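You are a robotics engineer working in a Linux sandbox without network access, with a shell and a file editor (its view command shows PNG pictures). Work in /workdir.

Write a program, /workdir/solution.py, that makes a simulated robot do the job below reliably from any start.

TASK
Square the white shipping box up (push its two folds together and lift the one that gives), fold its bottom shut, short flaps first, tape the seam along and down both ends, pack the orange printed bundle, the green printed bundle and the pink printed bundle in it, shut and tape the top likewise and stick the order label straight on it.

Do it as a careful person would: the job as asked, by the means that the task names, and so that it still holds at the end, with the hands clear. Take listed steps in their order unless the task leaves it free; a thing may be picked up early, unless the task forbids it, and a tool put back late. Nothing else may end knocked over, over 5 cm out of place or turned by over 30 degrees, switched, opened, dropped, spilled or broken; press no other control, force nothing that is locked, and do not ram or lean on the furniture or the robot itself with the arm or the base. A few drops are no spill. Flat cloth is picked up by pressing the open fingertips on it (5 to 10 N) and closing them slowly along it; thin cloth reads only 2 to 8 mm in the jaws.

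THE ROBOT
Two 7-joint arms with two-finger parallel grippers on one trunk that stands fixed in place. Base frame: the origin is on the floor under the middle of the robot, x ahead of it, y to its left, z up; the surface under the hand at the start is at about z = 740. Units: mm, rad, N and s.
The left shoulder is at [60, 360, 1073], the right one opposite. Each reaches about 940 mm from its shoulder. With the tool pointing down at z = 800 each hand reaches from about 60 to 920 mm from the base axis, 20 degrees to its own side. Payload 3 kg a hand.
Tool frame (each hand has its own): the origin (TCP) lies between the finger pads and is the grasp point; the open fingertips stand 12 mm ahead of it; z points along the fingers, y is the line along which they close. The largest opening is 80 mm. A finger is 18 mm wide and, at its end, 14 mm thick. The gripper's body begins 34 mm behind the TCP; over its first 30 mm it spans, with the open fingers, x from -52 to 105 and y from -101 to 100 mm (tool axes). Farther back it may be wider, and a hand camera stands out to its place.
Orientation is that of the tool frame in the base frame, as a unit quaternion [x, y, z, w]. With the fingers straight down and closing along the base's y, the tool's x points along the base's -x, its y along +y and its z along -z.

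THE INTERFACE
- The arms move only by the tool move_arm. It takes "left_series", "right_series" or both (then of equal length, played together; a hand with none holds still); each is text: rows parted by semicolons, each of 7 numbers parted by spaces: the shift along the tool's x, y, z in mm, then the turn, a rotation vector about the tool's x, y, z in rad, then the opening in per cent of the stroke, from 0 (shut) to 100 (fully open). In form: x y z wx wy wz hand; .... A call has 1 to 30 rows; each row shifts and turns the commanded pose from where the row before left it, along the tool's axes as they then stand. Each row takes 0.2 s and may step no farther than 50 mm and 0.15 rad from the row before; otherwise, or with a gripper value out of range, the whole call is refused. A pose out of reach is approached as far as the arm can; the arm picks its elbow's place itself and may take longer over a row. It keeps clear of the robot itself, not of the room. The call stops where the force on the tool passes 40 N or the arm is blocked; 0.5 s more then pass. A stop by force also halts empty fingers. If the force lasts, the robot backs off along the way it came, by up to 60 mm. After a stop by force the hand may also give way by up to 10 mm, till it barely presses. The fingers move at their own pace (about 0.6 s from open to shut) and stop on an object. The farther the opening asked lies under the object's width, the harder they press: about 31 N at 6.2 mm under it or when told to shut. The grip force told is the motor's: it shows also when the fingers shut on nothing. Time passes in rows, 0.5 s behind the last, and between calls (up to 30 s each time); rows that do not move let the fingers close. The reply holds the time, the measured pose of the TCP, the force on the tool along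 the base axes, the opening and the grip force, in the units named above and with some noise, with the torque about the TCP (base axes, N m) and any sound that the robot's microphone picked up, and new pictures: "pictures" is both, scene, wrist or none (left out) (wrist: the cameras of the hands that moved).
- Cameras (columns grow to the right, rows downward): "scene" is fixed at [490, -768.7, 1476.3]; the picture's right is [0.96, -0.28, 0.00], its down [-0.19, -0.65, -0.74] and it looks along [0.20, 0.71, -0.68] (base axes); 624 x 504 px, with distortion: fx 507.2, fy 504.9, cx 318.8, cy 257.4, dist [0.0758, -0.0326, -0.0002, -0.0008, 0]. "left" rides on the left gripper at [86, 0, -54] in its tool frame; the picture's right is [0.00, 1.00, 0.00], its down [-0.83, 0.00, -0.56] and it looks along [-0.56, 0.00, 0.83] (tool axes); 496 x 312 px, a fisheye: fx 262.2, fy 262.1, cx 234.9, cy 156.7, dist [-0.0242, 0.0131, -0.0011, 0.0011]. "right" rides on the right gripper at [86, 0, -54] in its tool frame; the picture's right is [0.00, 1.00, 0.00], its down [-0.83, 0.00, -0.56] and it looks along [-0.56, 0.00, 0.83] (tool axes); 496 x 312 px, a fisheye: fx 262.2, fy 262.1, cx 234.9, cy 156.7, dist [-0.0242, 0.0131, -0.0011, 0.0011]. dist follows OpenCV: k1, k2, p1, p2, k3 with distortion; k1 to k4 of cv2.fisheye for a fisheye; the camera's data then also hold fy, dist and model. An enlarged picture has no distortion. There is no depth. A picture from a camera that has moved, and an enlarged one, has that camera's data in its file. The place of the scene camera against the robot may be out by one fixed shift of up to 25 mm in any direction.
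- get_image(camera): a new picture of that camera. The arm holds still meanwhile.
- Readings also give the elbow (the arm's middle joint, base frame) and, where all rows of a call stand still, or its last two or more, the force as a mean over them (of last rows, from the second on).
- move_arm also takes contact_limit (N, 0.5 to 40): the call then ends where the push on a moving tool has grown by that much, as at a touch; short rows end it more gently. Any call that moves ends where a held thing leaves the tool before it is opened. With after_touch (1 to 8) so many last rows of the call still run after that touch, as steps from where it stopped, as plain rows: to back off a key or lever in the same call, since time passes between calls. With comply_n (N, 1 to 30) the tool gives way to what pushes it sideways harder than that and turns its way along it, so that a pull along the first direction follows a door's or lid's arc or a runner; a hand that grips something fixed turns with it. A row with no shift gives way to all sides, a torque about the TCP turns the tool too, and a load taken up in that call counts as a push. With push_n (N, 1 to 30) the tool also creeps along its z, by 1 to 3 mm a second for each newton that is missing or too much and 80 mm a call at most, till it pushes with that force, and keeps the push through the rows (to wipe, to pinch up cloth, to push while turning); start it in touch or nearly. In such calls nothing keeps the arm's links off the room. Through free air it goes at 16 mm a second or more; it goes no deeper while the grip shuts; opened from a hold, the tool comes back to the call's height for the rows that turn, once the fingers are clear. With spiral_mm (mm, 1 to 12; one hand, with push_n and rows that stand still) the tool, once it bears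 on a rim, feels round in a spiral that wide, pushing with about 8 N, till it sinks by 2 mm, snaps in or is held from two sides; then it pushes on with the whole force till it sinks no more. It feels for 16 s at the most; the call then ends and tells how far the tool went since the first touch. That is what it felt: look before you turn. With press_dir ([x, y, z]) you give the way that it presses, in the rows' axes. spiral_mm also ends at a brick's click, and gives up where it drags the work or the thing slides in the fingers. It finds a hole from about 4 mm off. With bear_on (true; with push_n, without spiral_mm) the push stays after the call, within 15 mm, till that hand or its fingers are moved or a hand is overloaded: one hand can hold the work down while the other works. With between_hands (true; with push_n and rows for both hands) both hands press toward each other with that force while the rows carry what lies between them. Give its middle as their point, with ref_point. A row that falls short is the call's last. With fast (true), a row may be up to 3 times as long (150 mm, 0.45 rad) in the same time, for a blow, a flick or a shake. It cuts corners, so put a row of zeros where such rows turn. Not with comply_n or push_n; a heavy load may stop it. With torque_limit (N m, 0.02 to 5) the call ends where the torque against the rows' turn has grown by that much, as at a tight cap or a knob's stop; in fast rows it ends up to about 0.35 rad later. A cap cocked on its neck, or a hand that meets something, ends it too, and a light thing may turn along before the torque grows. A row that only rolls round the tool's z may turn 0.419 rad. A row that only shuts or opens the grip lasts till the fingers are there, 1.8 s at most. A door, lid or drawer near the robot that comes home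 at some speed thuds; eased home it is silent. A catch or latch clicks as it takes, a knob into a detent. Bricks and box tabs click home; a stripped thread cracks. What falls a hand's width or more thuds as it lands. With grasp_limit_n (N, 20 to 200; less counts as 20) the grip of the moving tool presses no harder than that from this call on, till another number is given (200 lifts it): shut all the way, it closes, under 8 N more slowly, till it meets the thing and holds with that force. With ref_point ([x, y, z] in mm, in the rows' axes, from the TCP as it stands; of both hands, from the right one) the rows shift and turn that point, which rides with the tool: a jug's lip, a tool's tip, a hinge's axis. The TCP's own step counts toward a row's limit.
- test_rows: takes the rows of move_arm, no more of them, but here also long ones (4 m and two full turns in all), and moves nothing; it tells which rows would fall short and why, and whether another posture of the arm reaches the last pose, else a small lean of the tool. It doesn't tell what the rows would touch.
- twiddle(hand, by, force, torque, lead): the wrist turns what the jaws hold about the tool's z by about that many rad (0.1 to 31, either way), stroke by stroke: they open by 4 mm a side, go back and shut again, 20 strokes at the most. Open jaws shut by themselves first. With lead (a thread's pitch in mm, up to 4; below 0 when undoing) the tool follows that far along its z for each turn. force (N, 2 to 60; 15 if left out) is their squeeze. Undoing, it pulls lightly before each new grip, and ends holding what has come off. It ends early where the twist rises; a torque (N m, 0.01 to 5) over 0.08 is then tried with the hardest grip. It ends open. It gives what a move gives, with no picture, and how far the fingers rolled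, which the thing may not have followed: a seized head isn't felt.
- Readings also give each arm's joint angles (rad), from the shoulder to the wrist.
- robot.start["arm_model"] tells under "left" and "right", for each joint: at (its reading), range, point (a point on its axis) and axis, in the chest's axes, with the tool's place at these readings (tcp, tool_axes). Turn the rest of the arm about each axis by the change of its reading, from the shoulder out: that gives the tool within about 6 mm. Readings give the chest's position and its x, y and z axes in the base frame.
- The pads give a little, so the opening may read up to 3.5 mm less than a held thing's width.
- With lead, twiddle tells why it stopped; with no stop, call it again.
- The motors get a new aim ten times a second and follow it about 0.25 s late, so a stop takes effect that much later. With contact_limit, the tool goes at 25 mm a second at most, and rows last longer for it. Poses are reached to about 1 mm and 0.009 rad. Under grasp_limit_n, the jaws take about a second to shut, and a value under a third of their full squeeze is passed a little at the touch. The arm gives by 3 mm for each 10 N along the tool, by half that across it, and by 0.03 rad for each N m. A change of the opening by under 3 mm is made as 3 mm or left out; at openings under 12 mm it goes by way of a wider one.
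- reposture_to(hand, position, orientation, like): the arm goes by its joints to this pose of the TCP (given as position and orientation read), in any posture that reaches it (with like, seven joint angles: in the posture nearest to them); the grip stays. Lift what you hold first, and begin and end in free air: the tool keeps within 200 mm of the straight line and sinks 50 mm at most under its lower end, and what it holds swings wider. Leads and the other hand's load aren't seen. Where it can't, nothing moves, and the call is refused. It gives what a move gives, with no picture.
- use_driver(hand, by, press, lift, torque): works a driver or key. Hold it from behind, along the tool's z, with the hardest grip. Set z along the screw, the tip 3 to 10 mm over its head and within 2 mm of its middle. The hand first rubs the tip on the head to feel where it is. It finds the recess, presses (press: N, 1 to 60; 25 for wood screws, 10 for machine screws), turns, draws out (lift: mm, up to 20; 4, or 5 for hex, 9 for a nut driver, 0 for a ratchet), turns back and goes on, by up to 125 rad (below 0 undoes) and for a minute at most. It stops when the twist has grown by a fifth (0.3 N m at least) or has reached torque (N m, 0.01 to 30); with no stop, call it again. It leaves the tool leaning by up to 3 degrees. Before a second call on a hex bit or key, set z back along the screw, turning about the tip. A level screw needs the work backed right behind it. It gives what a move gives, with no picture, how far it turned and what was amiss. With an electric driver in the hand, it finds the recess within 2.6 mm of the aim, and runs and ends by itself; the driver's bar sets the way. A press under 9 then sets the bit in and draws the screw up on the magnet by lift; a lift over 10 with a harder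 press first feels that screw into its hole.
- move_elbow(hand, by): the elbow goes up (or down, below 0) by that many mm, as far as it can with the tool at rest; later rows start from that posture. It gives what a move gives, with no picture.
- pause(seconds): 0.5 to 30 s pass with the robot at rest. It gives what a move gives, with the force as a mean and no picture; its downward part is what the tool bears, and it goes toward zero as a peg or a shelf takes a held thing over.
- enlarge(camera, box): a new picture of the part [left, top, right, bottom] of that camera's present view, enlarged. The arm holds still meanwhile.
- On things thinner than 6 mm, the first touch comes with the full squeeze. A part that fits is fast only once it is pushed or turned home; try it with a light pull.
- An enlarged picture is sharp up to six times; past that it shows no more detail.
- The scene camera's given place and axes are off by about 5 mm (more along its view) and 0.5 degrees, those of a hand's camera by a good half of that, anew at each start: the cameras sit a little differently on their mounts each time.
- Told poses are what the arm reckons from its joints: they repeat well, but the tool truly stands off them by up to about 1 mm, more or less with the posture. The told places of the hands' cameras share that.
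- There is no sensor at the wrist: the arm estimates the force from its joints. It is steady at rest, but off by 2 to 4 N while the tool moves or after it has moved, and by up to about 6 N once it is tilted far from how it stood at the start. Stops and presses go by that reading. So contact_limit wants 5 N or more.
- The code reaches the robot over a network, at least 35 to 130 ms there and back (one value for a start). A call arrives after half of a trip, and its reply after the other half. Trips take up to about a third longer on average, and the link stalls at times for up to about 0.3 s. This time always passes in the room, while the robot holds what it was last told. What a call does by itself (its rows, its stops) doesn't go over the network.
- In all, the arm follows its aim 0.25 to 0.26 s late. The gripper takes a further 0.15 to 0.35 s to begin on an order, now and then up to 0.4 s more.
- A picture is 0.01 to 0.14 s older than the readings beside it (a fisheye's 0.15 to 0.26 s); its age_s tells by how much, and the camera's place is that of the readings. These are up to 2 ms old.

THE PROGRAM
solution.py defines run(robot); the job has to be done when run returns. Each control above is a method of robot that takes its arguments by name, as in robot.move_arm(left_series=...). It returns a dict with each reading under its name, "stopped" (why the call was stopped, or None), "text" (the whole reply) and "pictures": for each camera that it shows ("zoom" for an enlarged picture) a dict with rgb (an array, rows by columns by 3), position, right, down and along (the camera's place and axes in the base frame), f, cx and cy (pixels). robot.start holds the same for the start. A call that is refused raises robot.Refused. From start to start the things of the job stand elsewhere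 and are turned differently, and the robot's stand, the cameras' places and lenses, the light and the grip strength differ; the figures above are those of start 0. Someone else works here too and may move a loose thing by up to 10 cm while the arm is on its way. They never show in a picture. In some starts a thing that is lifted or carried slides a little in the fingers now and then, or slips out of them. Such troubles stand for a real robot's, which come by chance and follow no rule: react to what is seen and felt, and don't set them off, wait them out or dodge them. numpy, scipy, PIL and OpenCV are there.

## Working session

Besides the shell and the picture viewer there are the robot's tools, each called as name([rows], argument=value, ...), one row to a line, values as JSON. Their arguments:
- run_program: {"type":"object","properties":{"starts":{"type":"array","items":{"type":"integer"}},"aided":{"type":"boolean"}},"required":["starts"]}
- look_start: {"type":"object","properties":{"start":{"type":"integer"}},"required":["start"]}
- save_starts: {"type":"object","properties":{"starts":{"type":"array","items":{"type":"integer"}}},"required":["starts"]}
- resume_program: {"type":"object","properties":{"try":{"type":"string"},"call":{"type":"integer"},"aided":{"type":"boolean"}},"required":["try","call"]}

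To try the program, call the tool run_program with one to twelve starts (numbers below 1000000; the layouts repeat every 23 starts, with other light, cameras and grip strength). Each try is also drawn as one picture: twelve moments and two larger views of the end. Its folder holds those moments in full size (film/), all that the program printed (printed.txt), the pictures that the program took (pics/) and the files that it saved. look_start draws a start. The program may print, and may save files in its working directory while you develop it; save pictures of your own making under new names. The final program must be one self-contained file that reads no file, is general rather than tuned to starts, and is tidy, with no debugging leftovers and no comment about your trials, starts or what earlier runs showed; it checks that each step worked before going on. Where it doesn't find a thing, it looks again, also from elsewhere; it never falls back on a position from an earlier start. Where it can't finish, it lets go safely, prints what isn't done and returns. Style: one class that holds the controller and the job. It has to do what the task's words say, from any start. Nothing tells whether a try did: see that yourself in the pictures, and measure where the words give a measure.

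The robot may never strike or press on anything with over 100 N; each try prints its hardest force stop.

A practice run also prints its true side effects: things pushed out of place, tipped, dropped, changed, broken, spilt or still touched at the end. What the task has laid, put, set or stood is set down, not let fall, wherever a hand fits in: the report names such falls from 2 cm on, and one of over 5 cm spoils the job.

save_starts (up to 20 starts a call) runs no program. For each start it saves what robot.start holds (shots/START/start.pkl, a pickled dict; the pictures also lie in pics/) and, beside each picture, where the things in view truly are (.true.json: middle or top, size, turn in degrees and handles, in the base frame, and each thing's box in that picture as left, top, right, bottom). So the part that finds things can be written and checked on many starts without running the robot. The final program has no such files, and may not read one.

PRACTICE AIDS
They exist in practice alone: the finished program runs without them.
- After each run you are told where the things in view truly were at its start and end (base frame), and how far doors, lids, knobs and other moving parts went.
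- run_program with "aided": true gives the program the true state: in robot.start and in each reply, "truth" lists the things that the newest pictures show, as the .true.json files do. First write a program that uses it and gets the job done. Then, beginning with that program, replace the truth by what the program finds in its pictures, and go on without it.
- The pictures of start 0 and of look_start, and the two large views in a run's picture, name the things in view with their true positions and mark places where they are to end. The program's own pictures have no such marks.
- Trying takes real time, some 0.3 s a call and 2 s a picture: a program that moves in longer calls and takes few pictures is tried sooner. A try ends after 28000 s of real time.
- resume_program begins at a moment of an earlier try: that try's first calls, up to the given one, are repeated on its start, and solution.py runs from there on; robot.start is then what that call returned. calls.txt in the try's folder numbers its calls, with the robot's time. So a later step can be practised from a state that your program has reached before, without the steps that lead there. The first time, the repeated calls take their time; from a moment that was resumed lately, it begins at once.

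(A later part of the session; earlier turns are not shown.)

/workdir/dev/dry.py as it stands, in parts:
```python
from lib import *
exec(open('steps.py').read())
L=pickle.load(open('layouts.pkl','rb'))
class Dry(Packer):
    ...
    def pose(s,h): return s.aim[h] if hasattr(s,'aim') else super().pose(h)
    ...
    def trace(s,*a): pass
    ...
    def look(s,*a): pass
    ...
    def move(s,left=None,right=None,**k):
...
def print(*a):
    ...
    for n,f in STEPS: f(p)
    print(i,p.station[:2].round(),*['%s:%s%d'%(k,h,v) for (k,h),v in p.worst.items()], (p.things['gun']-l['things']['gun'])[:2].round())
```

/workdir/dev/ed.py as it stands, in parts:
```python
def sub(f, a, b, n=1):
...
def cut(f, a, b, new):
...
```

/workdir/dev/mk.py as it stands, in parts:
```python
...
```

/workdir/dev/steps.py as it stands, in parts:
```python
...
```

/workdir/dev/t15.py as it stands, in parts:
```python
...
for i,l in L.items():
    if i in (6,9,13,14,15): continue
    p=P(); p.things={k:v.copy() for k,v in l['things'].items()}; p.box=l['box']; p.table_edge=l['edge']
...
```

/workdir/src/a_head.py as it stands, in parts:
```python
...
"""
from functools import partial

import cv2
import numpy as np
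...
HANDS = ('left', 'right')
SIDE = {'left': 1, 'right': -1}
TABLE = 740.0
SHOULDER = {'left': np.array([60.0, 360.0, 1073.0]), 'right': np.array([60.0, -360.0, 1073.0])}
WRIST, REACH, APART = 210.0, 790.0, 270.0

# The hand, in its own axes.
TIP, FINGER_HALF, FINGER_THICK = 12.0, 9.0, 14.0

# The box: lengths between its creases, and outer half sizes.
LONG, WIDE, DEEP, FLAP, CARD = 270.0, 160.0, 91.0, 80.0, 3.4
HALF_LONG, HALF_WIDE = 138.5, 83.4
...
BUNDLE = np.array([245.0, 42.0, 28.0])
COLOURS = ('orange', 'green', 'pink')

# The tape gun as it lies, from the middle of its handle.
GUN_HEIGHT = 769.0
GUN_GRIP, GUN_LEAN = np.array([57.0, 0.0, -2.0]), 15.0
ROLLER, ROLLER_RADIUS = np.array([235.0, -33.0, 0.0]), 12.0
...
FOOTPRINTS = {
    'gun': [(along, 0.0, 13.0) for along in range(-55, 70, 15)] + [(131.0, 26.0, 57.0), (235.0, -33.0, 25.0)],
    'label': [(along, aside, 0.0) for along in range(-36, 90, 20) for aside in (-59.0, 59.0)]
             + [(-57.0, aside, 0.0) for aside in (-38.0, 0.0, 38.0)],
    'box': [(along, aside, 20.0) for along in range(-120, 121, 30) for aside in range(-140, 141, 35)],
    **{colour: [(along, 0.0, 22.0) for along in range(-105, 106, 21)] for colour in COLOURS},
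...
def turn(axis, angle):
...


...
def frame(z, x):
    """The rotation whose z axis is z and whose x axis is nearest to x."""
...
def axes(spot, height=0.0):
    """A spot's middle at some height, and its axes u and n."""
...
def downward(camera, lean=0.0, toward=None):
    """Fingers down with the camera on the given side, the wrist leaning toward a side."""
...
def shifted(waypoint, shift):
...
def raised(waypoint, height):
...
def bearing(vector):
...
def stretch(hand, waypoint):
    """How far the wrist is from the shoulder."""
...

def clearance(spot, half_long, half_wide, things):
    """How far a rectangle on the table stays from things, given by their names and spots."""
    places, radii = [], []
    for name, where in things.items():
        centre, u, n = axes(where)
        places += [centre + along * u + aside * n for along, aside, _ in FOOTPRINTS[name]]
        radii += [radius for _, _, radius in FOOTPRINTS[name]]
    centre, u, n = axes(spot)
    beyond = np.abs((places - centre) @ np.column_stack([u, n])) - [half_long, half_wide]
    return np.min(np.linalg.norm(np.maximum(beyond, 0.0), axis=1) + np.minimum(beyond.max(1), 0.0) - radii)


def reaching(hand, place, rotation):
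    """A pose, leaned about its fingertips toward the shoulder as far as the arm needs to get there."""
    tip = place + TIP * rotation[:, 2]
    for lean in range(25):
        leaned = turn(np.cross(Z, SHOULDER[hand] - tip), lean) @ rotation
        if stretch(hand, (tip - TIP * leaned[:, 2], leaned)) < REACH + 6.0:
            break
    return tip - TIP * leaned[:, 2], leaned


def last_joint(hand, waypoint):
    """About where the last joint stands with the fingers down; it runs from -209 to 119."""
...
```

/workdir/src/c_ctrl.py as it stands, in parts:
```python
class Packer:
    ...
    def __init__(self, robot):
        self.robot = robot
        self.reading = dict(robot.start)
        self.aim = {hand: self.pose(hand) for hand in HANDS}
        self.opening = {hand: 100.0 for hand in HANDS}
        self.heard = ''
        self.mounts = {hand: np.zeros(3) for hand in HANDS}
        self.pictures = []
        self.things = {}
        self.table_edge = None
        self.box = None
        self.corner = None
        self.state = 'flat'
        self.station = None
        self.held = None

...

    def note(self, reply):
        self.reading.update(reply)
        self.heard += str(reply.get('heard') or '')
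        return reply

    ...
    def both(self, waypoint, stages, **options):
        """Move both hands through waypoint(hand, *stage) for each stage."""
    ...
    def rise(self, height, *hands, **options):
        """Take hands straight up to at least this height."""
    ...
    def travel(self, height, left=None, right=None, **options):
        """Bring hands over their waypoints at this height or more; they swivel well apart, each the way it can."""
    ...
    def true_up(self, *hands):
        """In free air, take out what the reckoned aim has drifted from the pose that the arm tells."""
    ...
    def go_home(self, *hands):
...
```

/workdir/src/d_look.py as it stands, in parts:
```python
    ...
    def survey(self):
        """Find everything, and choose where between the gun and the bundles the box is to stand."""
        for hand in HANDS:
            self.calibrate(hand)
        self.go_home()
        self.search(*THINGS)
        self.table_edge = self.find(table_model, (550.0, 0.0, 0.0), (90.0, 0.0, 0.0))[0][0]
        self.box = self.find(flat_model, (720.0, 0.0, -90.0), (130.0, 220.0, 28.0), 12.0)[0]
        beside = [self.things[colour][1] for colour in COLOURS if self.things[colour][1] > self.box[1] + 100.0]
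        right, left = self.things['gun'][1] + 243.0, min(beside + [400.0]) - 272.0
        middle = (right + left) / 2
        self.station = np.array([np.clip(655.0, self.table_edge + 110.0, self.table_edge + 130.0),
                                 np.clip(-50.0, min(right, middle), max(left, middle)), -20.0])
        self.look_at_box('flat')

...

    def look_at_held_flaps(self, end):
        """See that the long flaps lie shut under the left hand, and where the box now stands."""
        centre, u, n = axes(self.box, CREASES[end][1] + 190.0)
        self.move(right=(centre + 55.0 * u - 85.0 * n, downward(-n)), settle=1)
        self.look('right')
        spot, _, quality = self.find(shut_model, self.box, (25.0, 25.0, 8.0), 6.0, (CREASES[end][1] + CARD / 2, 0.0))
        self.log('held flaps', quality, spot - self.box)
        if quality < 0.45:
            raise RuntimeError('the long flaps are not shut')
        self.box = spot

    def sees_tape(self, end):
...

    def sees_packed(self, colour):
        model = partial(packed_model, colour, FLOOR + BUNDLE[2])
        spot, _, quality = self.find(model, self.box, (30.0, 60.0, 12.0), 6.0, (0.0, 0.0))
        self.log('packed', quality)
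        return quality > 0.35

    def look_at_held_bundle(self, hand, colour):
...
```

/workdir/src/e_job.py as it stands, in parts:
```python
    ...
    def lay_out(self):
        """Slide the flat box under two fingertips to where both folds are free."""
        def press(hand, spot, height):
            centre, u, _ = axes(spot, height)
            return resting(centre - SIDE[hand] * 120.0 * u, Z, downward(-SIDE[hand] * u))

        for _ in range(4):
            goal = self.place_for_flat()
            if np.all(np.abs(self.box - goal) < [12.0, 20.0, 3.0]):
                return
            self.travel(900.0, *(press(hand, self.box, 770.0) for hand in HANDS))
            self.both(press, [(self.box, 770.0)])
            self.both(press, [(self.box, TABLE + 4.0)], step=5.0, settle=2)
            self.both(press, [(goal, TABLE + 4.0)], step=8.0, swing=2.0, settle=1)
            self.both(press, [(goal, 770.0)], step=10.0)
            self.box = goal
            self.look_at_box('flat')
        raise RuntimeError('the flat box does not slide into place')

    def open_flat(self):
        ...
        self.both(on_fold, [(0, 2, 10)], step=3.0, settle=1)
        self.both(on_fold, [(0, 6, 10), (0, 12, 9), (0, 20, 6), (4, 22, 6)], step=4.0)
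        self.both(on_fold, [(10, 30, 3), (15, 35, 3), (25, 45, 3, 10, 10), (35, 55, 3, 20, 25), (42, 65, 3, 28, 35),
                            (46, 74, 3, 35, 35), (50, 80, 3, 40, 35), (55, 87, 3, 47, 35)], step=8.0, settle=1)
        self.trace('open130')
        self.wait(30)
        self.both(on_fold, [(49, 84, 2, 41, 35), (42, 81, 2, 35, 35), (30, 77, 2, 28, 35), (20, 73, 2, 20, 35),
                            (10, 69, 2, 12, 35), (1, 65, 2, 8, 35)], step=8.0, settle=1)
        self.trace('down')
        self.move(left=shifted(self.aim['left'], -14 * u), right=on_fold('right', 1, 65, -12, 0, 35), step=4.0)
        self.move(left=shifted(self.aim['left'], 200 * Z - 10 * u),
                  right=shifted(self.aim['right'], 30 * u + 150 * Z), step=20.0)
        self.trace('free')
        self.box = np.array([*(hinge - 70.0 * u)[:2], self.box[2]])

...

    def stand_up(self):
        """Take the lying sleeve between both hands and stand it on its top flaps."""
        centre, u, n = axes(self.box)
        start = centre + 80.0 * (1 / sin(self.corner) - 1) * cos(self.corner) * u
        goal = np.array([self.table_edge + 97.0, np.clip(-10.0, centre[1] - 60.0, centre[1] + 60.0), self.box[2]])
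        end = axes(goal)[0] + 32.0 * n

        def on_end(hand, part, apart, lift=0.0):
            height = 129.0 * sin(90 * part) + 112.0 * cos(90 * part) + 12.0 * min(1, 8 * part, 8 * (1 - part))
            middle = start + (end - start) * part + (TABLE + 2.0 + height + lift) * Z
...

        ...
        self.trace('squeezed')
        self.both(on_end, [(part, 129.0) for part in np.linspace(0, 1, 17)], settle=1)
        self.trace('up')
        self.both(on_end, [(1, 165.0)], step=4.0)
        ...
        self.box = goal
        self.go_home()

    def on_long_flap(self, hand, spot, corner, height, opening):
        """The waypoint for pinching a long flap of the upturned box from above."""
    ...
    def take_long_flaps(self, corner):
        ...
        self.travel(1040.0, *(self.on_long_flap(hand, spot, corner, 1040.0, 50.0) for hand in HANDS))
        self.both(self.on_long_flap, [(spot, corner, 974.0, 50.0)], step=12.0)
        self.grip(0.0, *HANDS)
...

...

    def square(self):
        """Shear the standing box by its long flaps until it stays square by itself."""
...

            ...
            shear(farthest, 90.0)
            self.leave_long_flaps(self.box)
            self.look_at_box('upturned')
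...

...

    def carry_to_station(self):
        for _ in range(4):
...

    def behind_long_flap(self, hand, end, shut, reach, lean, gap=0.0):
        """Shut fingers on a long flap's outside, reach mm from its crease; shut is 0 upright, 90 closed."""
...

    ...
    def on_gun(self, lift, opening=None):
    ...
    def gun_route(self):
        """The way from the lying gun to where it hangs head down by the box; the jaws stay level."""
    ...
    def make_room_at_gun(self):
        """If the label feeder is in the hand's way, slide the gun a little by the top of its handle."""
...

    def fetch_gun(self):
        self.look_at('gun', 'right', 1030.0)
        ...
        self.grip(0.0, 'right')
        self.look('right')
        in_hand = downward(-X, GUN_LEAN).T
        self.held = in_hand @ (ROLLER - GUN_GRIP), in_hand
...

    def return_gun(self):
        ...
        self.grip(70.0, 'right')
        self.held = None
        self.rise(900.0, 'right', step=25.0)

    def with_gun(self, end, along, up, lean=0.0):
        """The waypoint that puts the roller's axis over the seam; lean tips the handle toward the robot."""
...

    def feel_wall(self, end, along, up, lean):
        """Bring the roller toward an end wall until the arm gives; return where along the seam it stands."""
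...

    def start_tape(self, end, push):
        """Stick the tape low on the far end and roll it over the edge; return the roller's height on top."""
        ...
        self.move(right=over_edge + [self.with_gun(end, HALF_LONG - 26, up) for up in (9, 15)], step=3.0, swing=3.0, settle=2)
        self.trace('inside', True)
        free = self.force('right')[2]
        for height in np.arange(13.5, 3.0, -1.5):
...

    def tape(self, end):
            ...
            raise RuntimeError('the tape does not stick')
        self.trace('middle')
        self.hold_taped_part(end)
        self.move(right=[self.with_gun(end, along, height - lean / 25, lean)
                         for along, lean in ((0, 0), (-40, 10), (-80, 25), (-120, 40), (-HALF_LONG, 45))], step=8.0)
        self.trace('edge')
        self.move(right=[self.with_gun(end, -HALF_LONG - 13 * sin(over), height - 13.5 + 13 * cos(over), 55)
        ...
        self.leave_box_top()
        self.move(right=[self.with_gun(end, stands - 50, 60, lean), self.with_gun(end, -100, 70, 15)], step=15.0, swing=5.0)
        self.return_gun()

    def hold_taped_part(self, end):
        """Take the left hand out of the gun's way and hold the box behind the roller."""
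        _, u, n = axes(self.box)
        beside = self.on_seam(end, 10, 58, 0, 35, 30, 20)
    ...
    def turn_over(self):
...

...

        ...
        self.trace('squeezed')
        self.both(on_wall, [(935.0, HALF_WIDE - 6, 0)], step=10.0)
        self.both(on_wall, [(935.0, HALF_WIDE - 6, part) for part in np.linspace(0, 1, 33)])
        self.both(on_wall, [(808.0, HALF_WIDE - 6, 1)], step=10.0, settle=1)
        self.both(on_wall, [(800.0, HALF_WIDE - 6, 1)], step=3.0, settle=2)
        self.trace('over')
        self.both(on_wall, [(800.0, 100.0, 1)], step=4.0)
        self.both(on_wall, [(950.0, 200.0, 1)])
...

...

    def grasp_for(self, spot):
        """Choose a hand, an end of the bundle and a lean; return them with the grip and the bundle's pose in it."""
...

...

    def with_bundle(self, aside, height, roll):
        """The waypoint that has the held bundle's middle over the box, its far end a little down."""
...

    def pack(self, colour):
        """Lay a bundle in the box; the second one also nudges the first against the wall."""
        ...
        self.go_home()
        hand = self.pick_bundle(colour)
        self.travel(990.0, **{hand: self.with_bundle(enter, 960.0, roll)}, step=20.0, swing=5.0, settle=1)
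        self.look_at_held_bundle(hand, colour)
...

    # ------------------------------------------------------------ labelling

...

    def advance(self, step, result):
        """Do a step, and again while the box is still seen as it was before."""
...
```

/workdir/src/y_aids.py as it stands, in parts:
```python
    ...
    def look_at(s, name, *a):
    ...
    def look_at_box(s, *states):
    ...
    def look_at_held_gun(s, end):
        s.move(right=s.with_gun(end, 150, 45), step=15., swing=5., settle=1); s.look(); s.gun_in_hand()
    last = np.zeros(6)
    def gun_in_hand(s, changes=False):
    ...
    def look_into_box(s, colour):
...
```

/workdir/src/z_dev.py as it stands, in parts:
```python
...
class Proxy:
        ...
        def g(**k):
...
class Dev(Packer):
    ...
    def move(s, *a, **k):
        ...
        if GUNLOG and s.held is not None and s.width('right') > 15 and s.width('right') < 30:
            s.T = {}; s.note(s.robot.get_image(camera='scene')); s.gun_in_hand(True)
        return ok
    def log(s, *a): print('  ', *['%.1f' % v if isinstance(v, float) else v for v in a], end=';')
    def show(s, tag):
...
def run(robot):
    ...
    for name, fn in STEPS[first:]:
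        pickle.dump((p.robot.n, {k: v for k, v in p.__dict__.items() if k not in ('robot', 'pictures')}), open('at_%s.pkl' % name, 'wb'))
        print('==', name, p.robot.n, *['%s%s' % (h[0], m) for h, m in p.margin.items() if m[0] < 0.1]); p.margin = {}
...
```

```bash
cd /workdir/dev; python3 - <<'E'
from ed import *
# ---- head
cut('a',"def clearance(","def reaching(",'''def clearance(spot, half_long, half_wide, things):
    """How far a rectangle on the table stays from things, given by their names and spots."""
    discs = np.vstack([np.array(FOOTPRINTS[name]) @ turn(Z, where[2]).T + [*(where[:2] - spot[:2]), 0.0]
                       for name, where in things.items()]) @ turn(Z, spot[2])
    beyond = np.abs(discs[:, :2]) - [half_long, half_wide]
    return np.min(np.linalg.norm(np.maximum(beyond, 0.0), axis=1) + np.minimum(beyond.max(1), 0.0) - discs[:, 2])


def hand_clearance(waypoint, things):
    """How far the gripper's body and its camera stay from tall things, with the fingers about down."""
    place, rotation = waypoint[:2]
    return min(clearance([*(place + rotation @ middle)[:2], bearing(rotation[:, 0])],
                         half_x, half_y * np.hypot(*rotation[:2, 1]), things) for middle, half_x, half_y in HAND_PARTS)


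''')
sub('a',"TIP, FINGER_HALF, FINGER_THICK = 12.0, 9.0, 14.0\n","TIP, FINGER_HALF, FINGER_THICK = 12.0, 9.0, 14.0\nHAND_PARTS = [([0.0, 0.0, -34.0], 32.0, 101.0), ([0.0, 0.0, -90.0], 32.0, 101.0), ([60.0, 0.0, -60.0], 45.0, 25.0)]\n")
sub('a',"# The hand, in its own axes.","# The hand in its own axes, and its bulky parts as (middle, half length in x, half length in y).")
# ---- controller
sub('c',"        self.held = None\n","        self.held = None\n        self.put_down = None\n")
# ---- look
cut('d',"        beside = [self.things[colour][1]","        self.look_at_box('flat')","")
sub('d','''"""Find everything, and choose where between the gun and the bundles the box is to stand."""''','''"""Find the table's edge and everything on the table."""''')
sub('d',"""    def look_at_held_flaps(""","""    def sees_box(self, state, otherwise):
        self.look_at_box(state, otherwise)
        return self.state == state

    def look_at_held_flaps(""")
sub('d',"""    def sees_packed(self, colour):
""","""    def sees_packed(self, colour):
        self.look_at_box('spread')
""")
sub('d',"        self.log('packed', quality)\n","        self.log('packed', quality)\n        self.look_into_box(colour)\n")
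# ---- job
cut('e',"    def carry_to_station(self):","    def behind_long_flap(",'''    def place_for_box(self):
        """Where the right arm can tape both ends and the hands have room at the gun and the bundles."""
        def cost(spot):
            crowding = (max(0.0, 18.0 - clearance(spot, HALF_LONG, HALF_WIDE, self.things))
                        + max(0.0, self.things['gun'][1] + 243.0 - spot[1]))
            return sum(self.grasp_for(colour, spot)[0] for colour in COLOURS) + 8 * crowding + abs(spot[1] + 70.0) / 5

        x = np.clip(655.0, self.table_edge + 110.0, self.table_edge + 130.0)
        return min((np.array([x, y, bearing([x, y] - SHOULDER['right'][:2]) - 41.0]) for y in np.arange(-140.0, 41.0, 10.0)),
                   key=cost)

    def carry_box(self):
        """Carry the upturned box by its long flaps to where the rest of the job is done."""
        def carry():
            self.take_long_flaps(90.0)
            self.put_down = self.leave_long_flaps
            self.both(self.on_long_flap, [(spot, 90.0, 984.0, 0.0) for spot in np.linspace(self.box, goal, 15)], step=20.0)
            self.box = goal.copy()
            self.release()

        def arrived():
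            self.look_at_box('half shut')
            return np.all(np.abs(self.box - goal) < [12.0, 15.0, 4.0])

        goal = self.place_for_box()
        self.persist(carry, arrived)

''')
cut('e',"        self.both(self.on_long_flap, [(spot, corner, 974.0, 50.0)], step=12.0)","    def square(self):",'''        self.both(self.on_long_flap, [(spot, corner, 1010.0, 50.0)])
        self.both(self.on_long_flap, [(spot, corner, 974.0, 50.0)], step=5.0, contact_limit=12)
        self.grip(0.0, *HANDS)
        self.trace('pinched')
        if min(map(self.width, HANDS)) < 0.8:
            raise RuntimeError('the long flaps are not in the fingers')
        self.both(self.on_long_flap, [(spot, corner, 984.0, 0.0)], step=5.0)

    def leave_long_flaps(self):
        self.move(*(shifted(self.aim[hand], -10.0 * Z) for hand in HANDS), step=5.0, settle=1)
        self.grip(60.0, *HANDS)
        self.rise(1040.0, step=25.0)

''')
sub('e',"self.leave_long_flaps(self.box)","self.leave_long_flaps()")
# clamps
sub('e',"""    def stand_up(self):""","""    def unclamp(self):
        \"\"\"Lower the box between the hands until it stands, and part them.\"\"\"
        self.move(*(shifted(self.aim[hand], -150.0 * Z) for hand in HANDS), step=5.0, contact_limit=8, may_stop=True)
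        self.move(*(shifted(self.aim[hand], 40.0 * SIDE[hand] * Y) for hand in HANDS), step=5.0, may_stop=True)

    def stand_up(self):""")
sub('e',"""        self.both(on_end, [(part, 129.0) for part in np.linspace(0, 1, 17)], settle=1)
""","""        self.put_down = self.unclamp
        self.both(on_end, [(part, 129.0) for part in np.linspace(0, 1, 17)], settle=1)
        self.put_down = None
""")
sub('e',"""        self.both(on_wall, [(935.0, HALF_WIDE - 6, 0)], step=10.0)
""","""        self.put_down = self.unclamp
        self.both(on_wall, [(935.0, HALF_WIDE - 6, 0)], step=10.0)
""")
sub('e',"""        self.trace('over')
""","""        self.put_down = None
        self.trace('over')
""")
# gun
cut('e',"    def fetch_gun(self):","    def with_gun(",'''    def grip_gun(self):
        """Shut the right hand on the gun's handle; tell whether it is in the fingers."""
        self.look_at('gun', 'right', 1030.0)
        self.make_room_at_gun()
        self.travel(900.0, right=self.on_gun(0.0, 70.0))
        self.move(right=self.on_gun(50.0), settle=1)
        self.look('right')
        if not self.move(right=self.on_gun(0.0), step=5.0, settle=1, contact_limit=12, may_stop=True):
            return False
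        self.trace('at gun', False)
        self.grip(0.0, 'right')
        in_hand = downward(-X, GUN_LEAN).T
        self.held = in_hand @ (ROLLER - GUN_GRIP), in_hand
        return self.holds('right', GUN_HANDLE)

    def fetch_gun(self):
        """Bring the gun over the box, anew if it slips; the left hand keeps the flaps down."""
        hold, place = self.aim['left'], None
        for _ in range(4):
            if self.grip_gun():
                place = self.things['gun'].copy() if place is None else place
                self.put_down = partial(self.return_gun, place)
                if self.move(right=self.gun_route(), step=15.0, swing=5.0, settle=1, may_stop=True):
                    self.true_up('right')
                    return
                self.release()
            self.grip(70.0, 'right')
            self.move(left=hold, right=raised(self.aim['right'], 900.0), step=25.0)
        raise RuntimeError('the tape gun does not stay in the hand')

    def return_gun(self, place):
        """Lay the gun, if it is still in the hand, where it was taken from."""
        if self.holds('right', GUN_HANDLE):
            self.things['gun'] = place.copy()
            route = self.gun_route()[::-1]
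            nearest = np.argmin([Rotation.from_matrix(self.aim['right'][1].T @ stage[1]).magnitude() for stage in route])
            if self.move(right=[raised(self.aim['right'], 1060.0)] + route[nearest:], step=15.0, swing=5.0, may_stop=True):
                self.move(right=self.on_gun(0.0), step=4.0, settle=1, may_stop=True)
        self.grip(70.0, 'right')
        self.held = None
        self.rise(900.0, 'right', step=25.0)

''')
sub('a',"GUN_HEIGHT = 769.0\n","GUN_HEIGHT, GUN_HANDLE = 769.0, 22.0\n")
sub('c',"    def note(self, reply):","""    def holds(self, hand, thickness):
        return abs(self.width(hand) - thickness) < 4.5

    def note(self, reply):""")
sub('e',"        self.trace('inside', True)\n","")
sub('e',"""        self.move(right=[self.with_gun(end, stands - 50, 60, lean), self.with_gun(end, -100, 70, 15)], step=15.0, swing=5.0)
        self.return_gun()
""","""        self.move(right=[self.with_gun(end, stands - 50, 60, lean), self.with_gun(end, -100, 70, 15)], step=15.0, swing=5.0)
        self.release()
        self.look_at_box(end + ' shut')
        if not self.sees_tape(end):
            raise RuntimeError('the tape is not seen along the seam')
""")
s=open('../src/e_job.py').read()
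i=s.index("        self.trace('edge')"); j=s.index("        self.trace('down')",i)
s=s[:i]+s[i:j].replace(', 55)',', 52)')+s[j:]
open('../src/e_job.py','w').write(s)
sub('e',"""        self.trace('middle')
""","""        if self.roller_along() > 95.0:
            raise RuntimeError('the roller is caught on the box')
        self.trace('middle')
""")
cut('e',"    def feel_wall(","    def start_tape(",'''    def roller_along(self):
        """Where along the seam the roller stands, by the pose that the arm tells."""
        (place, rotation), (centre, u, _) = self.pose('right'), axes(self.box)
        return (place + rotation @ self.held[0] - centre) @ u

    def feel_wall(self, end, along, up, lean):
        """Bring the roller toward an end wall until the arm gives; return where along the seam it stands."""
        outward = np.sign(along)
        for _ in range(8):
            self.move(right=self.with_gun(end, along, up, lean), step=3.0, settle=2)
            stands = self.roller_along()
            if (stands - along) * outward > 2.4:
                return stands
            along = stands - 3.5 * outward
        raise RuntimeError('the tape gun does not meet the box')

''')
# bundles
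cut('e',"    def grasp_for(self, spot):","    def with_bundle(",'''    def grasp_for(self, colour, box):
        """Choose a hand, an end of the bundle and a lean; return their cost, the hand, its pose and the bundle's in it."""
        spot, choices = self.things[colour], []
        others = {name: where for name, where in self.things.items() if name != colour}
        for hand, flip, (pitch, roll, off_centre) in product(HANDS, (0.0, 180.0), GRASPS):
            centre, far, _ = axes([*spot[:2], spot[2] + flip], TABLE + 12.0)
            tip, rotation = centre - off_centre * far, turn(far, roll) @ downward(far, pitch, -far)
            place, rotation = reaching(hand, tip - TIP * rotation[:, 2], rotation)
            lift = max(0.0, np.abs(rotation[2, :2]) @ [FINGER_HALF, 42.0] - 9.0)
            grip = place + lift * Z, rotation
            lying = rotation.T @ frame(np.cross(rotation[:, 1], far), far)
            held = lying @ [off_centre, 0.0, 2.0 - lift] + TIP * Z, lying
            joint, lean = last_joint(hand, grip), np.degrees(np.arccos(-rotation[2, 2]))
            faults = [stretch(hand, grip) - REACH - 6.0, joint - 105.0, -200.0 - joint, lean - 18.0,
                      4.0 - clearance([*tip[:2], spot[2]], FINGER_HALF, 42.0, others),
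                      (10.0 - hand_clearance(grip, {'box': box, 'label': self.things['label']})) / 2]
            cost = lean + off_centre / 3 + 10 * (hand == 'right') + stretch(hand, grip) / 100 + 5 * np.maximum(faults, 0.0).sum()
            choices.append((cost, hand, grip, held))
        return min(choices, key=lambda choice: choice[0])

    def pick_bundle(self, colour):
        """Lift a bundle off the table; return the hand that has it."""
        nearer = 'left' if self.things[colour][1] > 0.0 else 'right'
        self.go_home()
        self.look_at(colour, nearer, 1000.0)
        _, hand, grip, held = self.grasp_for(colour, self.box)
        if hand != nearer:
            self.go_home(nearer)
        self.travel(960.0, **{hand: (*grip, 70.0)})
        self.move(**{hand: shifted(grip, 30.0 * Z)}, step=30.0, settle=1)
        self.move(**{hand: grip}, step=5.0, settle=1, contact_limit=10)
        self.grip(0.0, hand)
        self.trace('gripped')
        if not self.holds(hand, BUNDLE[1]):
            raise RuntimeError('the %s bundle is not in the fingers' % colour)
        self.held, self.put_down = held, partial(self.return_bundle, hand, grip)
        self.move(**{hand: shifted(grip, 30.0 * Z)}, step=8.0)
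        self.rise(990.0, hand, step=20.0)
        return hand

    def return_bundle(self, hand, grip):
        """Lay the bundle, if it is still in the hand, where it was taken from."""
        if self.holds(hand, BUNDLE[1]):
            self.travel(990.0, **{hand: grip}, step=20.0, swing=5.0)
            self.move(**{hand: shifted(grip, 60.0 * Z)}, step=20.0)
            self.move(**{hand: grip}, step=5.0, contact_limit=8, may_stop=True)

''')
sub('a',"COLOURS = ('orange', 'green', 'pink')\n","""COLOURS = ('orange', 'green', 'pink')
# Ways to take a bundle: the hand's pitch and roll, and how far from the middle.
GRASPS = [(10.0, roll, off_centre) for roll in (0.0, -6.0, 6.0, -12.0, 12.0) for off_centre in (45.0, 65.0)]
""")
sub('a',"from functools import partial\n","from functools import partial\nfrom itertools import product\n")
sub('e',"""        self.go_home()
        hand = self.pick_bundle(colour)
""","""        hand = self.pick_bundle(colour)
""")
sub('e',"    def pack(self, colour):","    def lay_in(self, colour):")
cut('e',"""        self.held = None
        self.rise(990.0, hand, step=20.0)""","    # ------------------------------------------------------------ labelling",'''        self.held = self.put_down = None
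        self.rise(990.0, hand, step=20.0)
        self.trace('out')

    def pack(self, colour):
        self.persist(partial(self.lay_in, colour), partial(self.sees_packed, colour))
        del self.things[colour]

''')
cut('e',"    def advance(self, step, result):",None,'''    def release(self):
        """Put down what is being carried."""
        put_down, self.put_down = self.put_down, None
        if put_down:
            put_down()

    def let_go(self):
        """Put down what is being carried, open the hands and take them out of the way."""
        self.release()
        self.held = None
        self.move(*((None, None, max(60.0, self.opening[hand])) for hand in HANDS), settle=4, may_stop=True)
        self.go_home()

    def persist(self, step, is_done):
        """Try a step until it is seen to be done, letting go after a mishap."""
        trouble = 'it has no effect'
        for _ in range(4):
            try:
                step()
            except RuntimeError as error:
                trouble = str(error)
                self.log('\\n  RETRY', step, error)
                self.let_go()
            if is_done():
                return
        raise RuntimeError(trouble)

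    def advance(self, step, result):
        """Try a step until the box is seen in the state that it leads to."""
        self.persist(step, partial(self.sees_box, result, self.state))

    def steps(self):
        return [('find the things', self.survey),
                ('open the flat box', partial(self.advance, self.open_flat, 'sleeve')),
                ('stand it bottom up', partial(self.advance, self.stand_up, 'upturned')),
                ('fold the short bottom flaps', partial(self.advance, self.fold_short_bottom, 'half shut')),
                ('carry it to its place', self.carry_box),
                ('fold the long bottom flaps', self.fold_long_bottom),
                ('tape the bottom', partial(self.tape, 'bottom')),
                ('turn it over', partial(self.advance, self.turn_over, 'upright')),
                ('spread the top flaps', partial(self.advance, self.spread, 'spread')),
                *(('pack the %s bundle' % colour, partial(self.pack, colour)) for colour in COLOURS),
                ('fold the top', self.fold_top),
                ('tape the top', partial(self.tape, 'top')),
                ('stick the label on', self.stick_label)]

    def work(self):
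        steps = self.steps()
        for index, (name, step) in enumerate(steps):
            try:
                step()
            except (RuntimeError, self.robot.Refused) as error:
                print('Could not %s: %s.' % (name, error))
                print('Not done:', ', '.join(left for left, _ in steps[index:]) + '.')
                with suppress(RuntimeError, self.robot.Refused):
                    self.let_go()
                return
        print('The box is packed, taped and labelled.')
''')
sub('a',"from functools import partial\n","from contextlib import suppress\nfrom functools import partial\n")
sub('c',"        self.station = None\n","")
sub('e',"        self.look('right')\n        in_hand","        in_hand") if "        self.look('right')\n        in_hand" in open('../src/e_job.py').read() else None
sub('y',"s.look(); s.gun_in_hand()","s.T = {}; s.note(s.robot.get_image(camera='scene')); s.gun_in_hand(True)")
sub('z',"    def log(s, *a): print('  ', *['%.1f' % v if isinstance(v, float) else v for v in a], end=';')","    def log(s, *a): print('', *['%.2f' % v if isinstance(v, (float, np.floating)) else getattr(getattr(v, 'func', v), '__name__', v) for v in a], end=';')")
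sub('z',"if k not in ('robot', 'pictures')}","if k not in ('robot', 'pictures', 'put_down')}")
open('steps.py','w').write("""NAMES = 'survey open tip short carry long tape1 flip splay orange green pink top tape2 label'.split()
STEPS = [(name, lambda s, i=i: s.steps()[i][1]()) for i, name in enumerate(NAMES)]
""")
s=open('dry.py').read()
s=s.replace("    def feel_wall(","""    def holds(s,*a): return True
    def width(s,h): return 3
    def sees_box(s,st,o): s.look_at_box(st); return True
    def sees_packed(s,c): return True
    def roller_along(s): return 75
    def grasp_for(s,c,b):
        r=super().grasp_for(c,b); g=r[2]
        if b is s.box: s.g.append('%s%s l%.0f o%.0f w%.0f'%(c[0],r[1][0],np.degrees(np.arccos(-g[1][2,2])),abs((r[3][1].T@(r[3][0]-TIP*Z))[0]),hand_clearance(g,{'box':b})))
        return r
    def feel_wall(""").replace("s.f=0","s.f=0; s.g=[]").replace("p.station[:2].round()","p.box.round(),'|'.join(p.g)").replace("(9,15)","(6,9,13,14,15)")
open('dry.py','w').write(s)
E
time python3 dry.py
```

```text
0 [655. -70. -15.] ol l10 o45 w60|gl l10 o45 w136|pl l10 o45 w277 [-20.  -1.]
1 [ 655. -110.  -18.] ol l10 o45 w13|gl l10 o45 w68|pl l10 o45 w134 [0. 0.]
2 [655. -70. -15.] ol l10 o45 w61|gl l10 o45 w140|pl l5 o45 w244 [0. 0.]
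3 [655.  40.  -7.] or l15 o65 w0|gl l9 o65 w10|pl l10 o45 w159 look_at_box:r10 pick_bundle:r5 [0. 4.]
4 [655.   0. -10.] ol l10 o45 w92|gl l10 o45 w210|pl l10 o45 w292 look_at_box:r5 [-3.  2.]
5 [687. -70. -16.] ol l10 o45 w50|gl l2 o45 w139|pl l8 o45 w221 look_at_box:r4 look_at:l5 pick_bundle:l5 [0. 0.]
7 [685. -40. -14.] ol l10 o45 w66|gl l10 o45 w182|pl l4 o45 w280 look_at_box:r7 fetch_gun:r3 return_gun:r3 look_at:r3 peel_label:r3 [0. 0.]
8 [655. -60. -14.] ol l10 o45 w39|gl l10 o45 w259|pl l10 o45 w302 [0. 0.]
10 [655. -20. -11.] ol l10 o45 w93|gl l4 o45 w224|pl l10 o45 w309 [-2. 20.]
11 [655. -60. -14.] ol l10 o45 w67|gl l10 o45 w127|pl l10 o45 w234 [0. 0.]
12 [687. -70. -16.] ol l10 o45 w21|gl l10 o45 w123|pl l7 o45 w272 look_at_box:r4 [0. 0.]
16 [687. -80. -17.] ol l4 o45 w12|gl l8 o45 w75|pl l10 o45 w208 look_at_box:l3 fold_long_bottom:l3 make_room_at_gun:r3 look_at:r6 fetch_gun:r3 return_gun:r3 look_at:l8 pick_bundle:l8 [ 2. 24.]
17 [685. -70. -16.] ol l7 o45 w30|gl l4 o45 w110|pl l9 o45 w222 look_at_box:r3 [-3. 12.]
18 [687. -50. -15.] ol l10 o45 w92|gl l10 o45 w170|pl l8 o45 w371 look_at_box:r6 [0. 0.]
19 [686. -70. -16.] ol l10 o45 w37|gl l10 o45 w133|pl l4 o45 w267 look_at_box:r3 look_at:l10 pick_bundle:l10 [0. 0.]
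real	0m40.166s
user	0m39.833s
sys	0m0.116s
```

```bash
cd /workdir; python3 dev/mk.py gunlog=1
```

```text
(no output)
```

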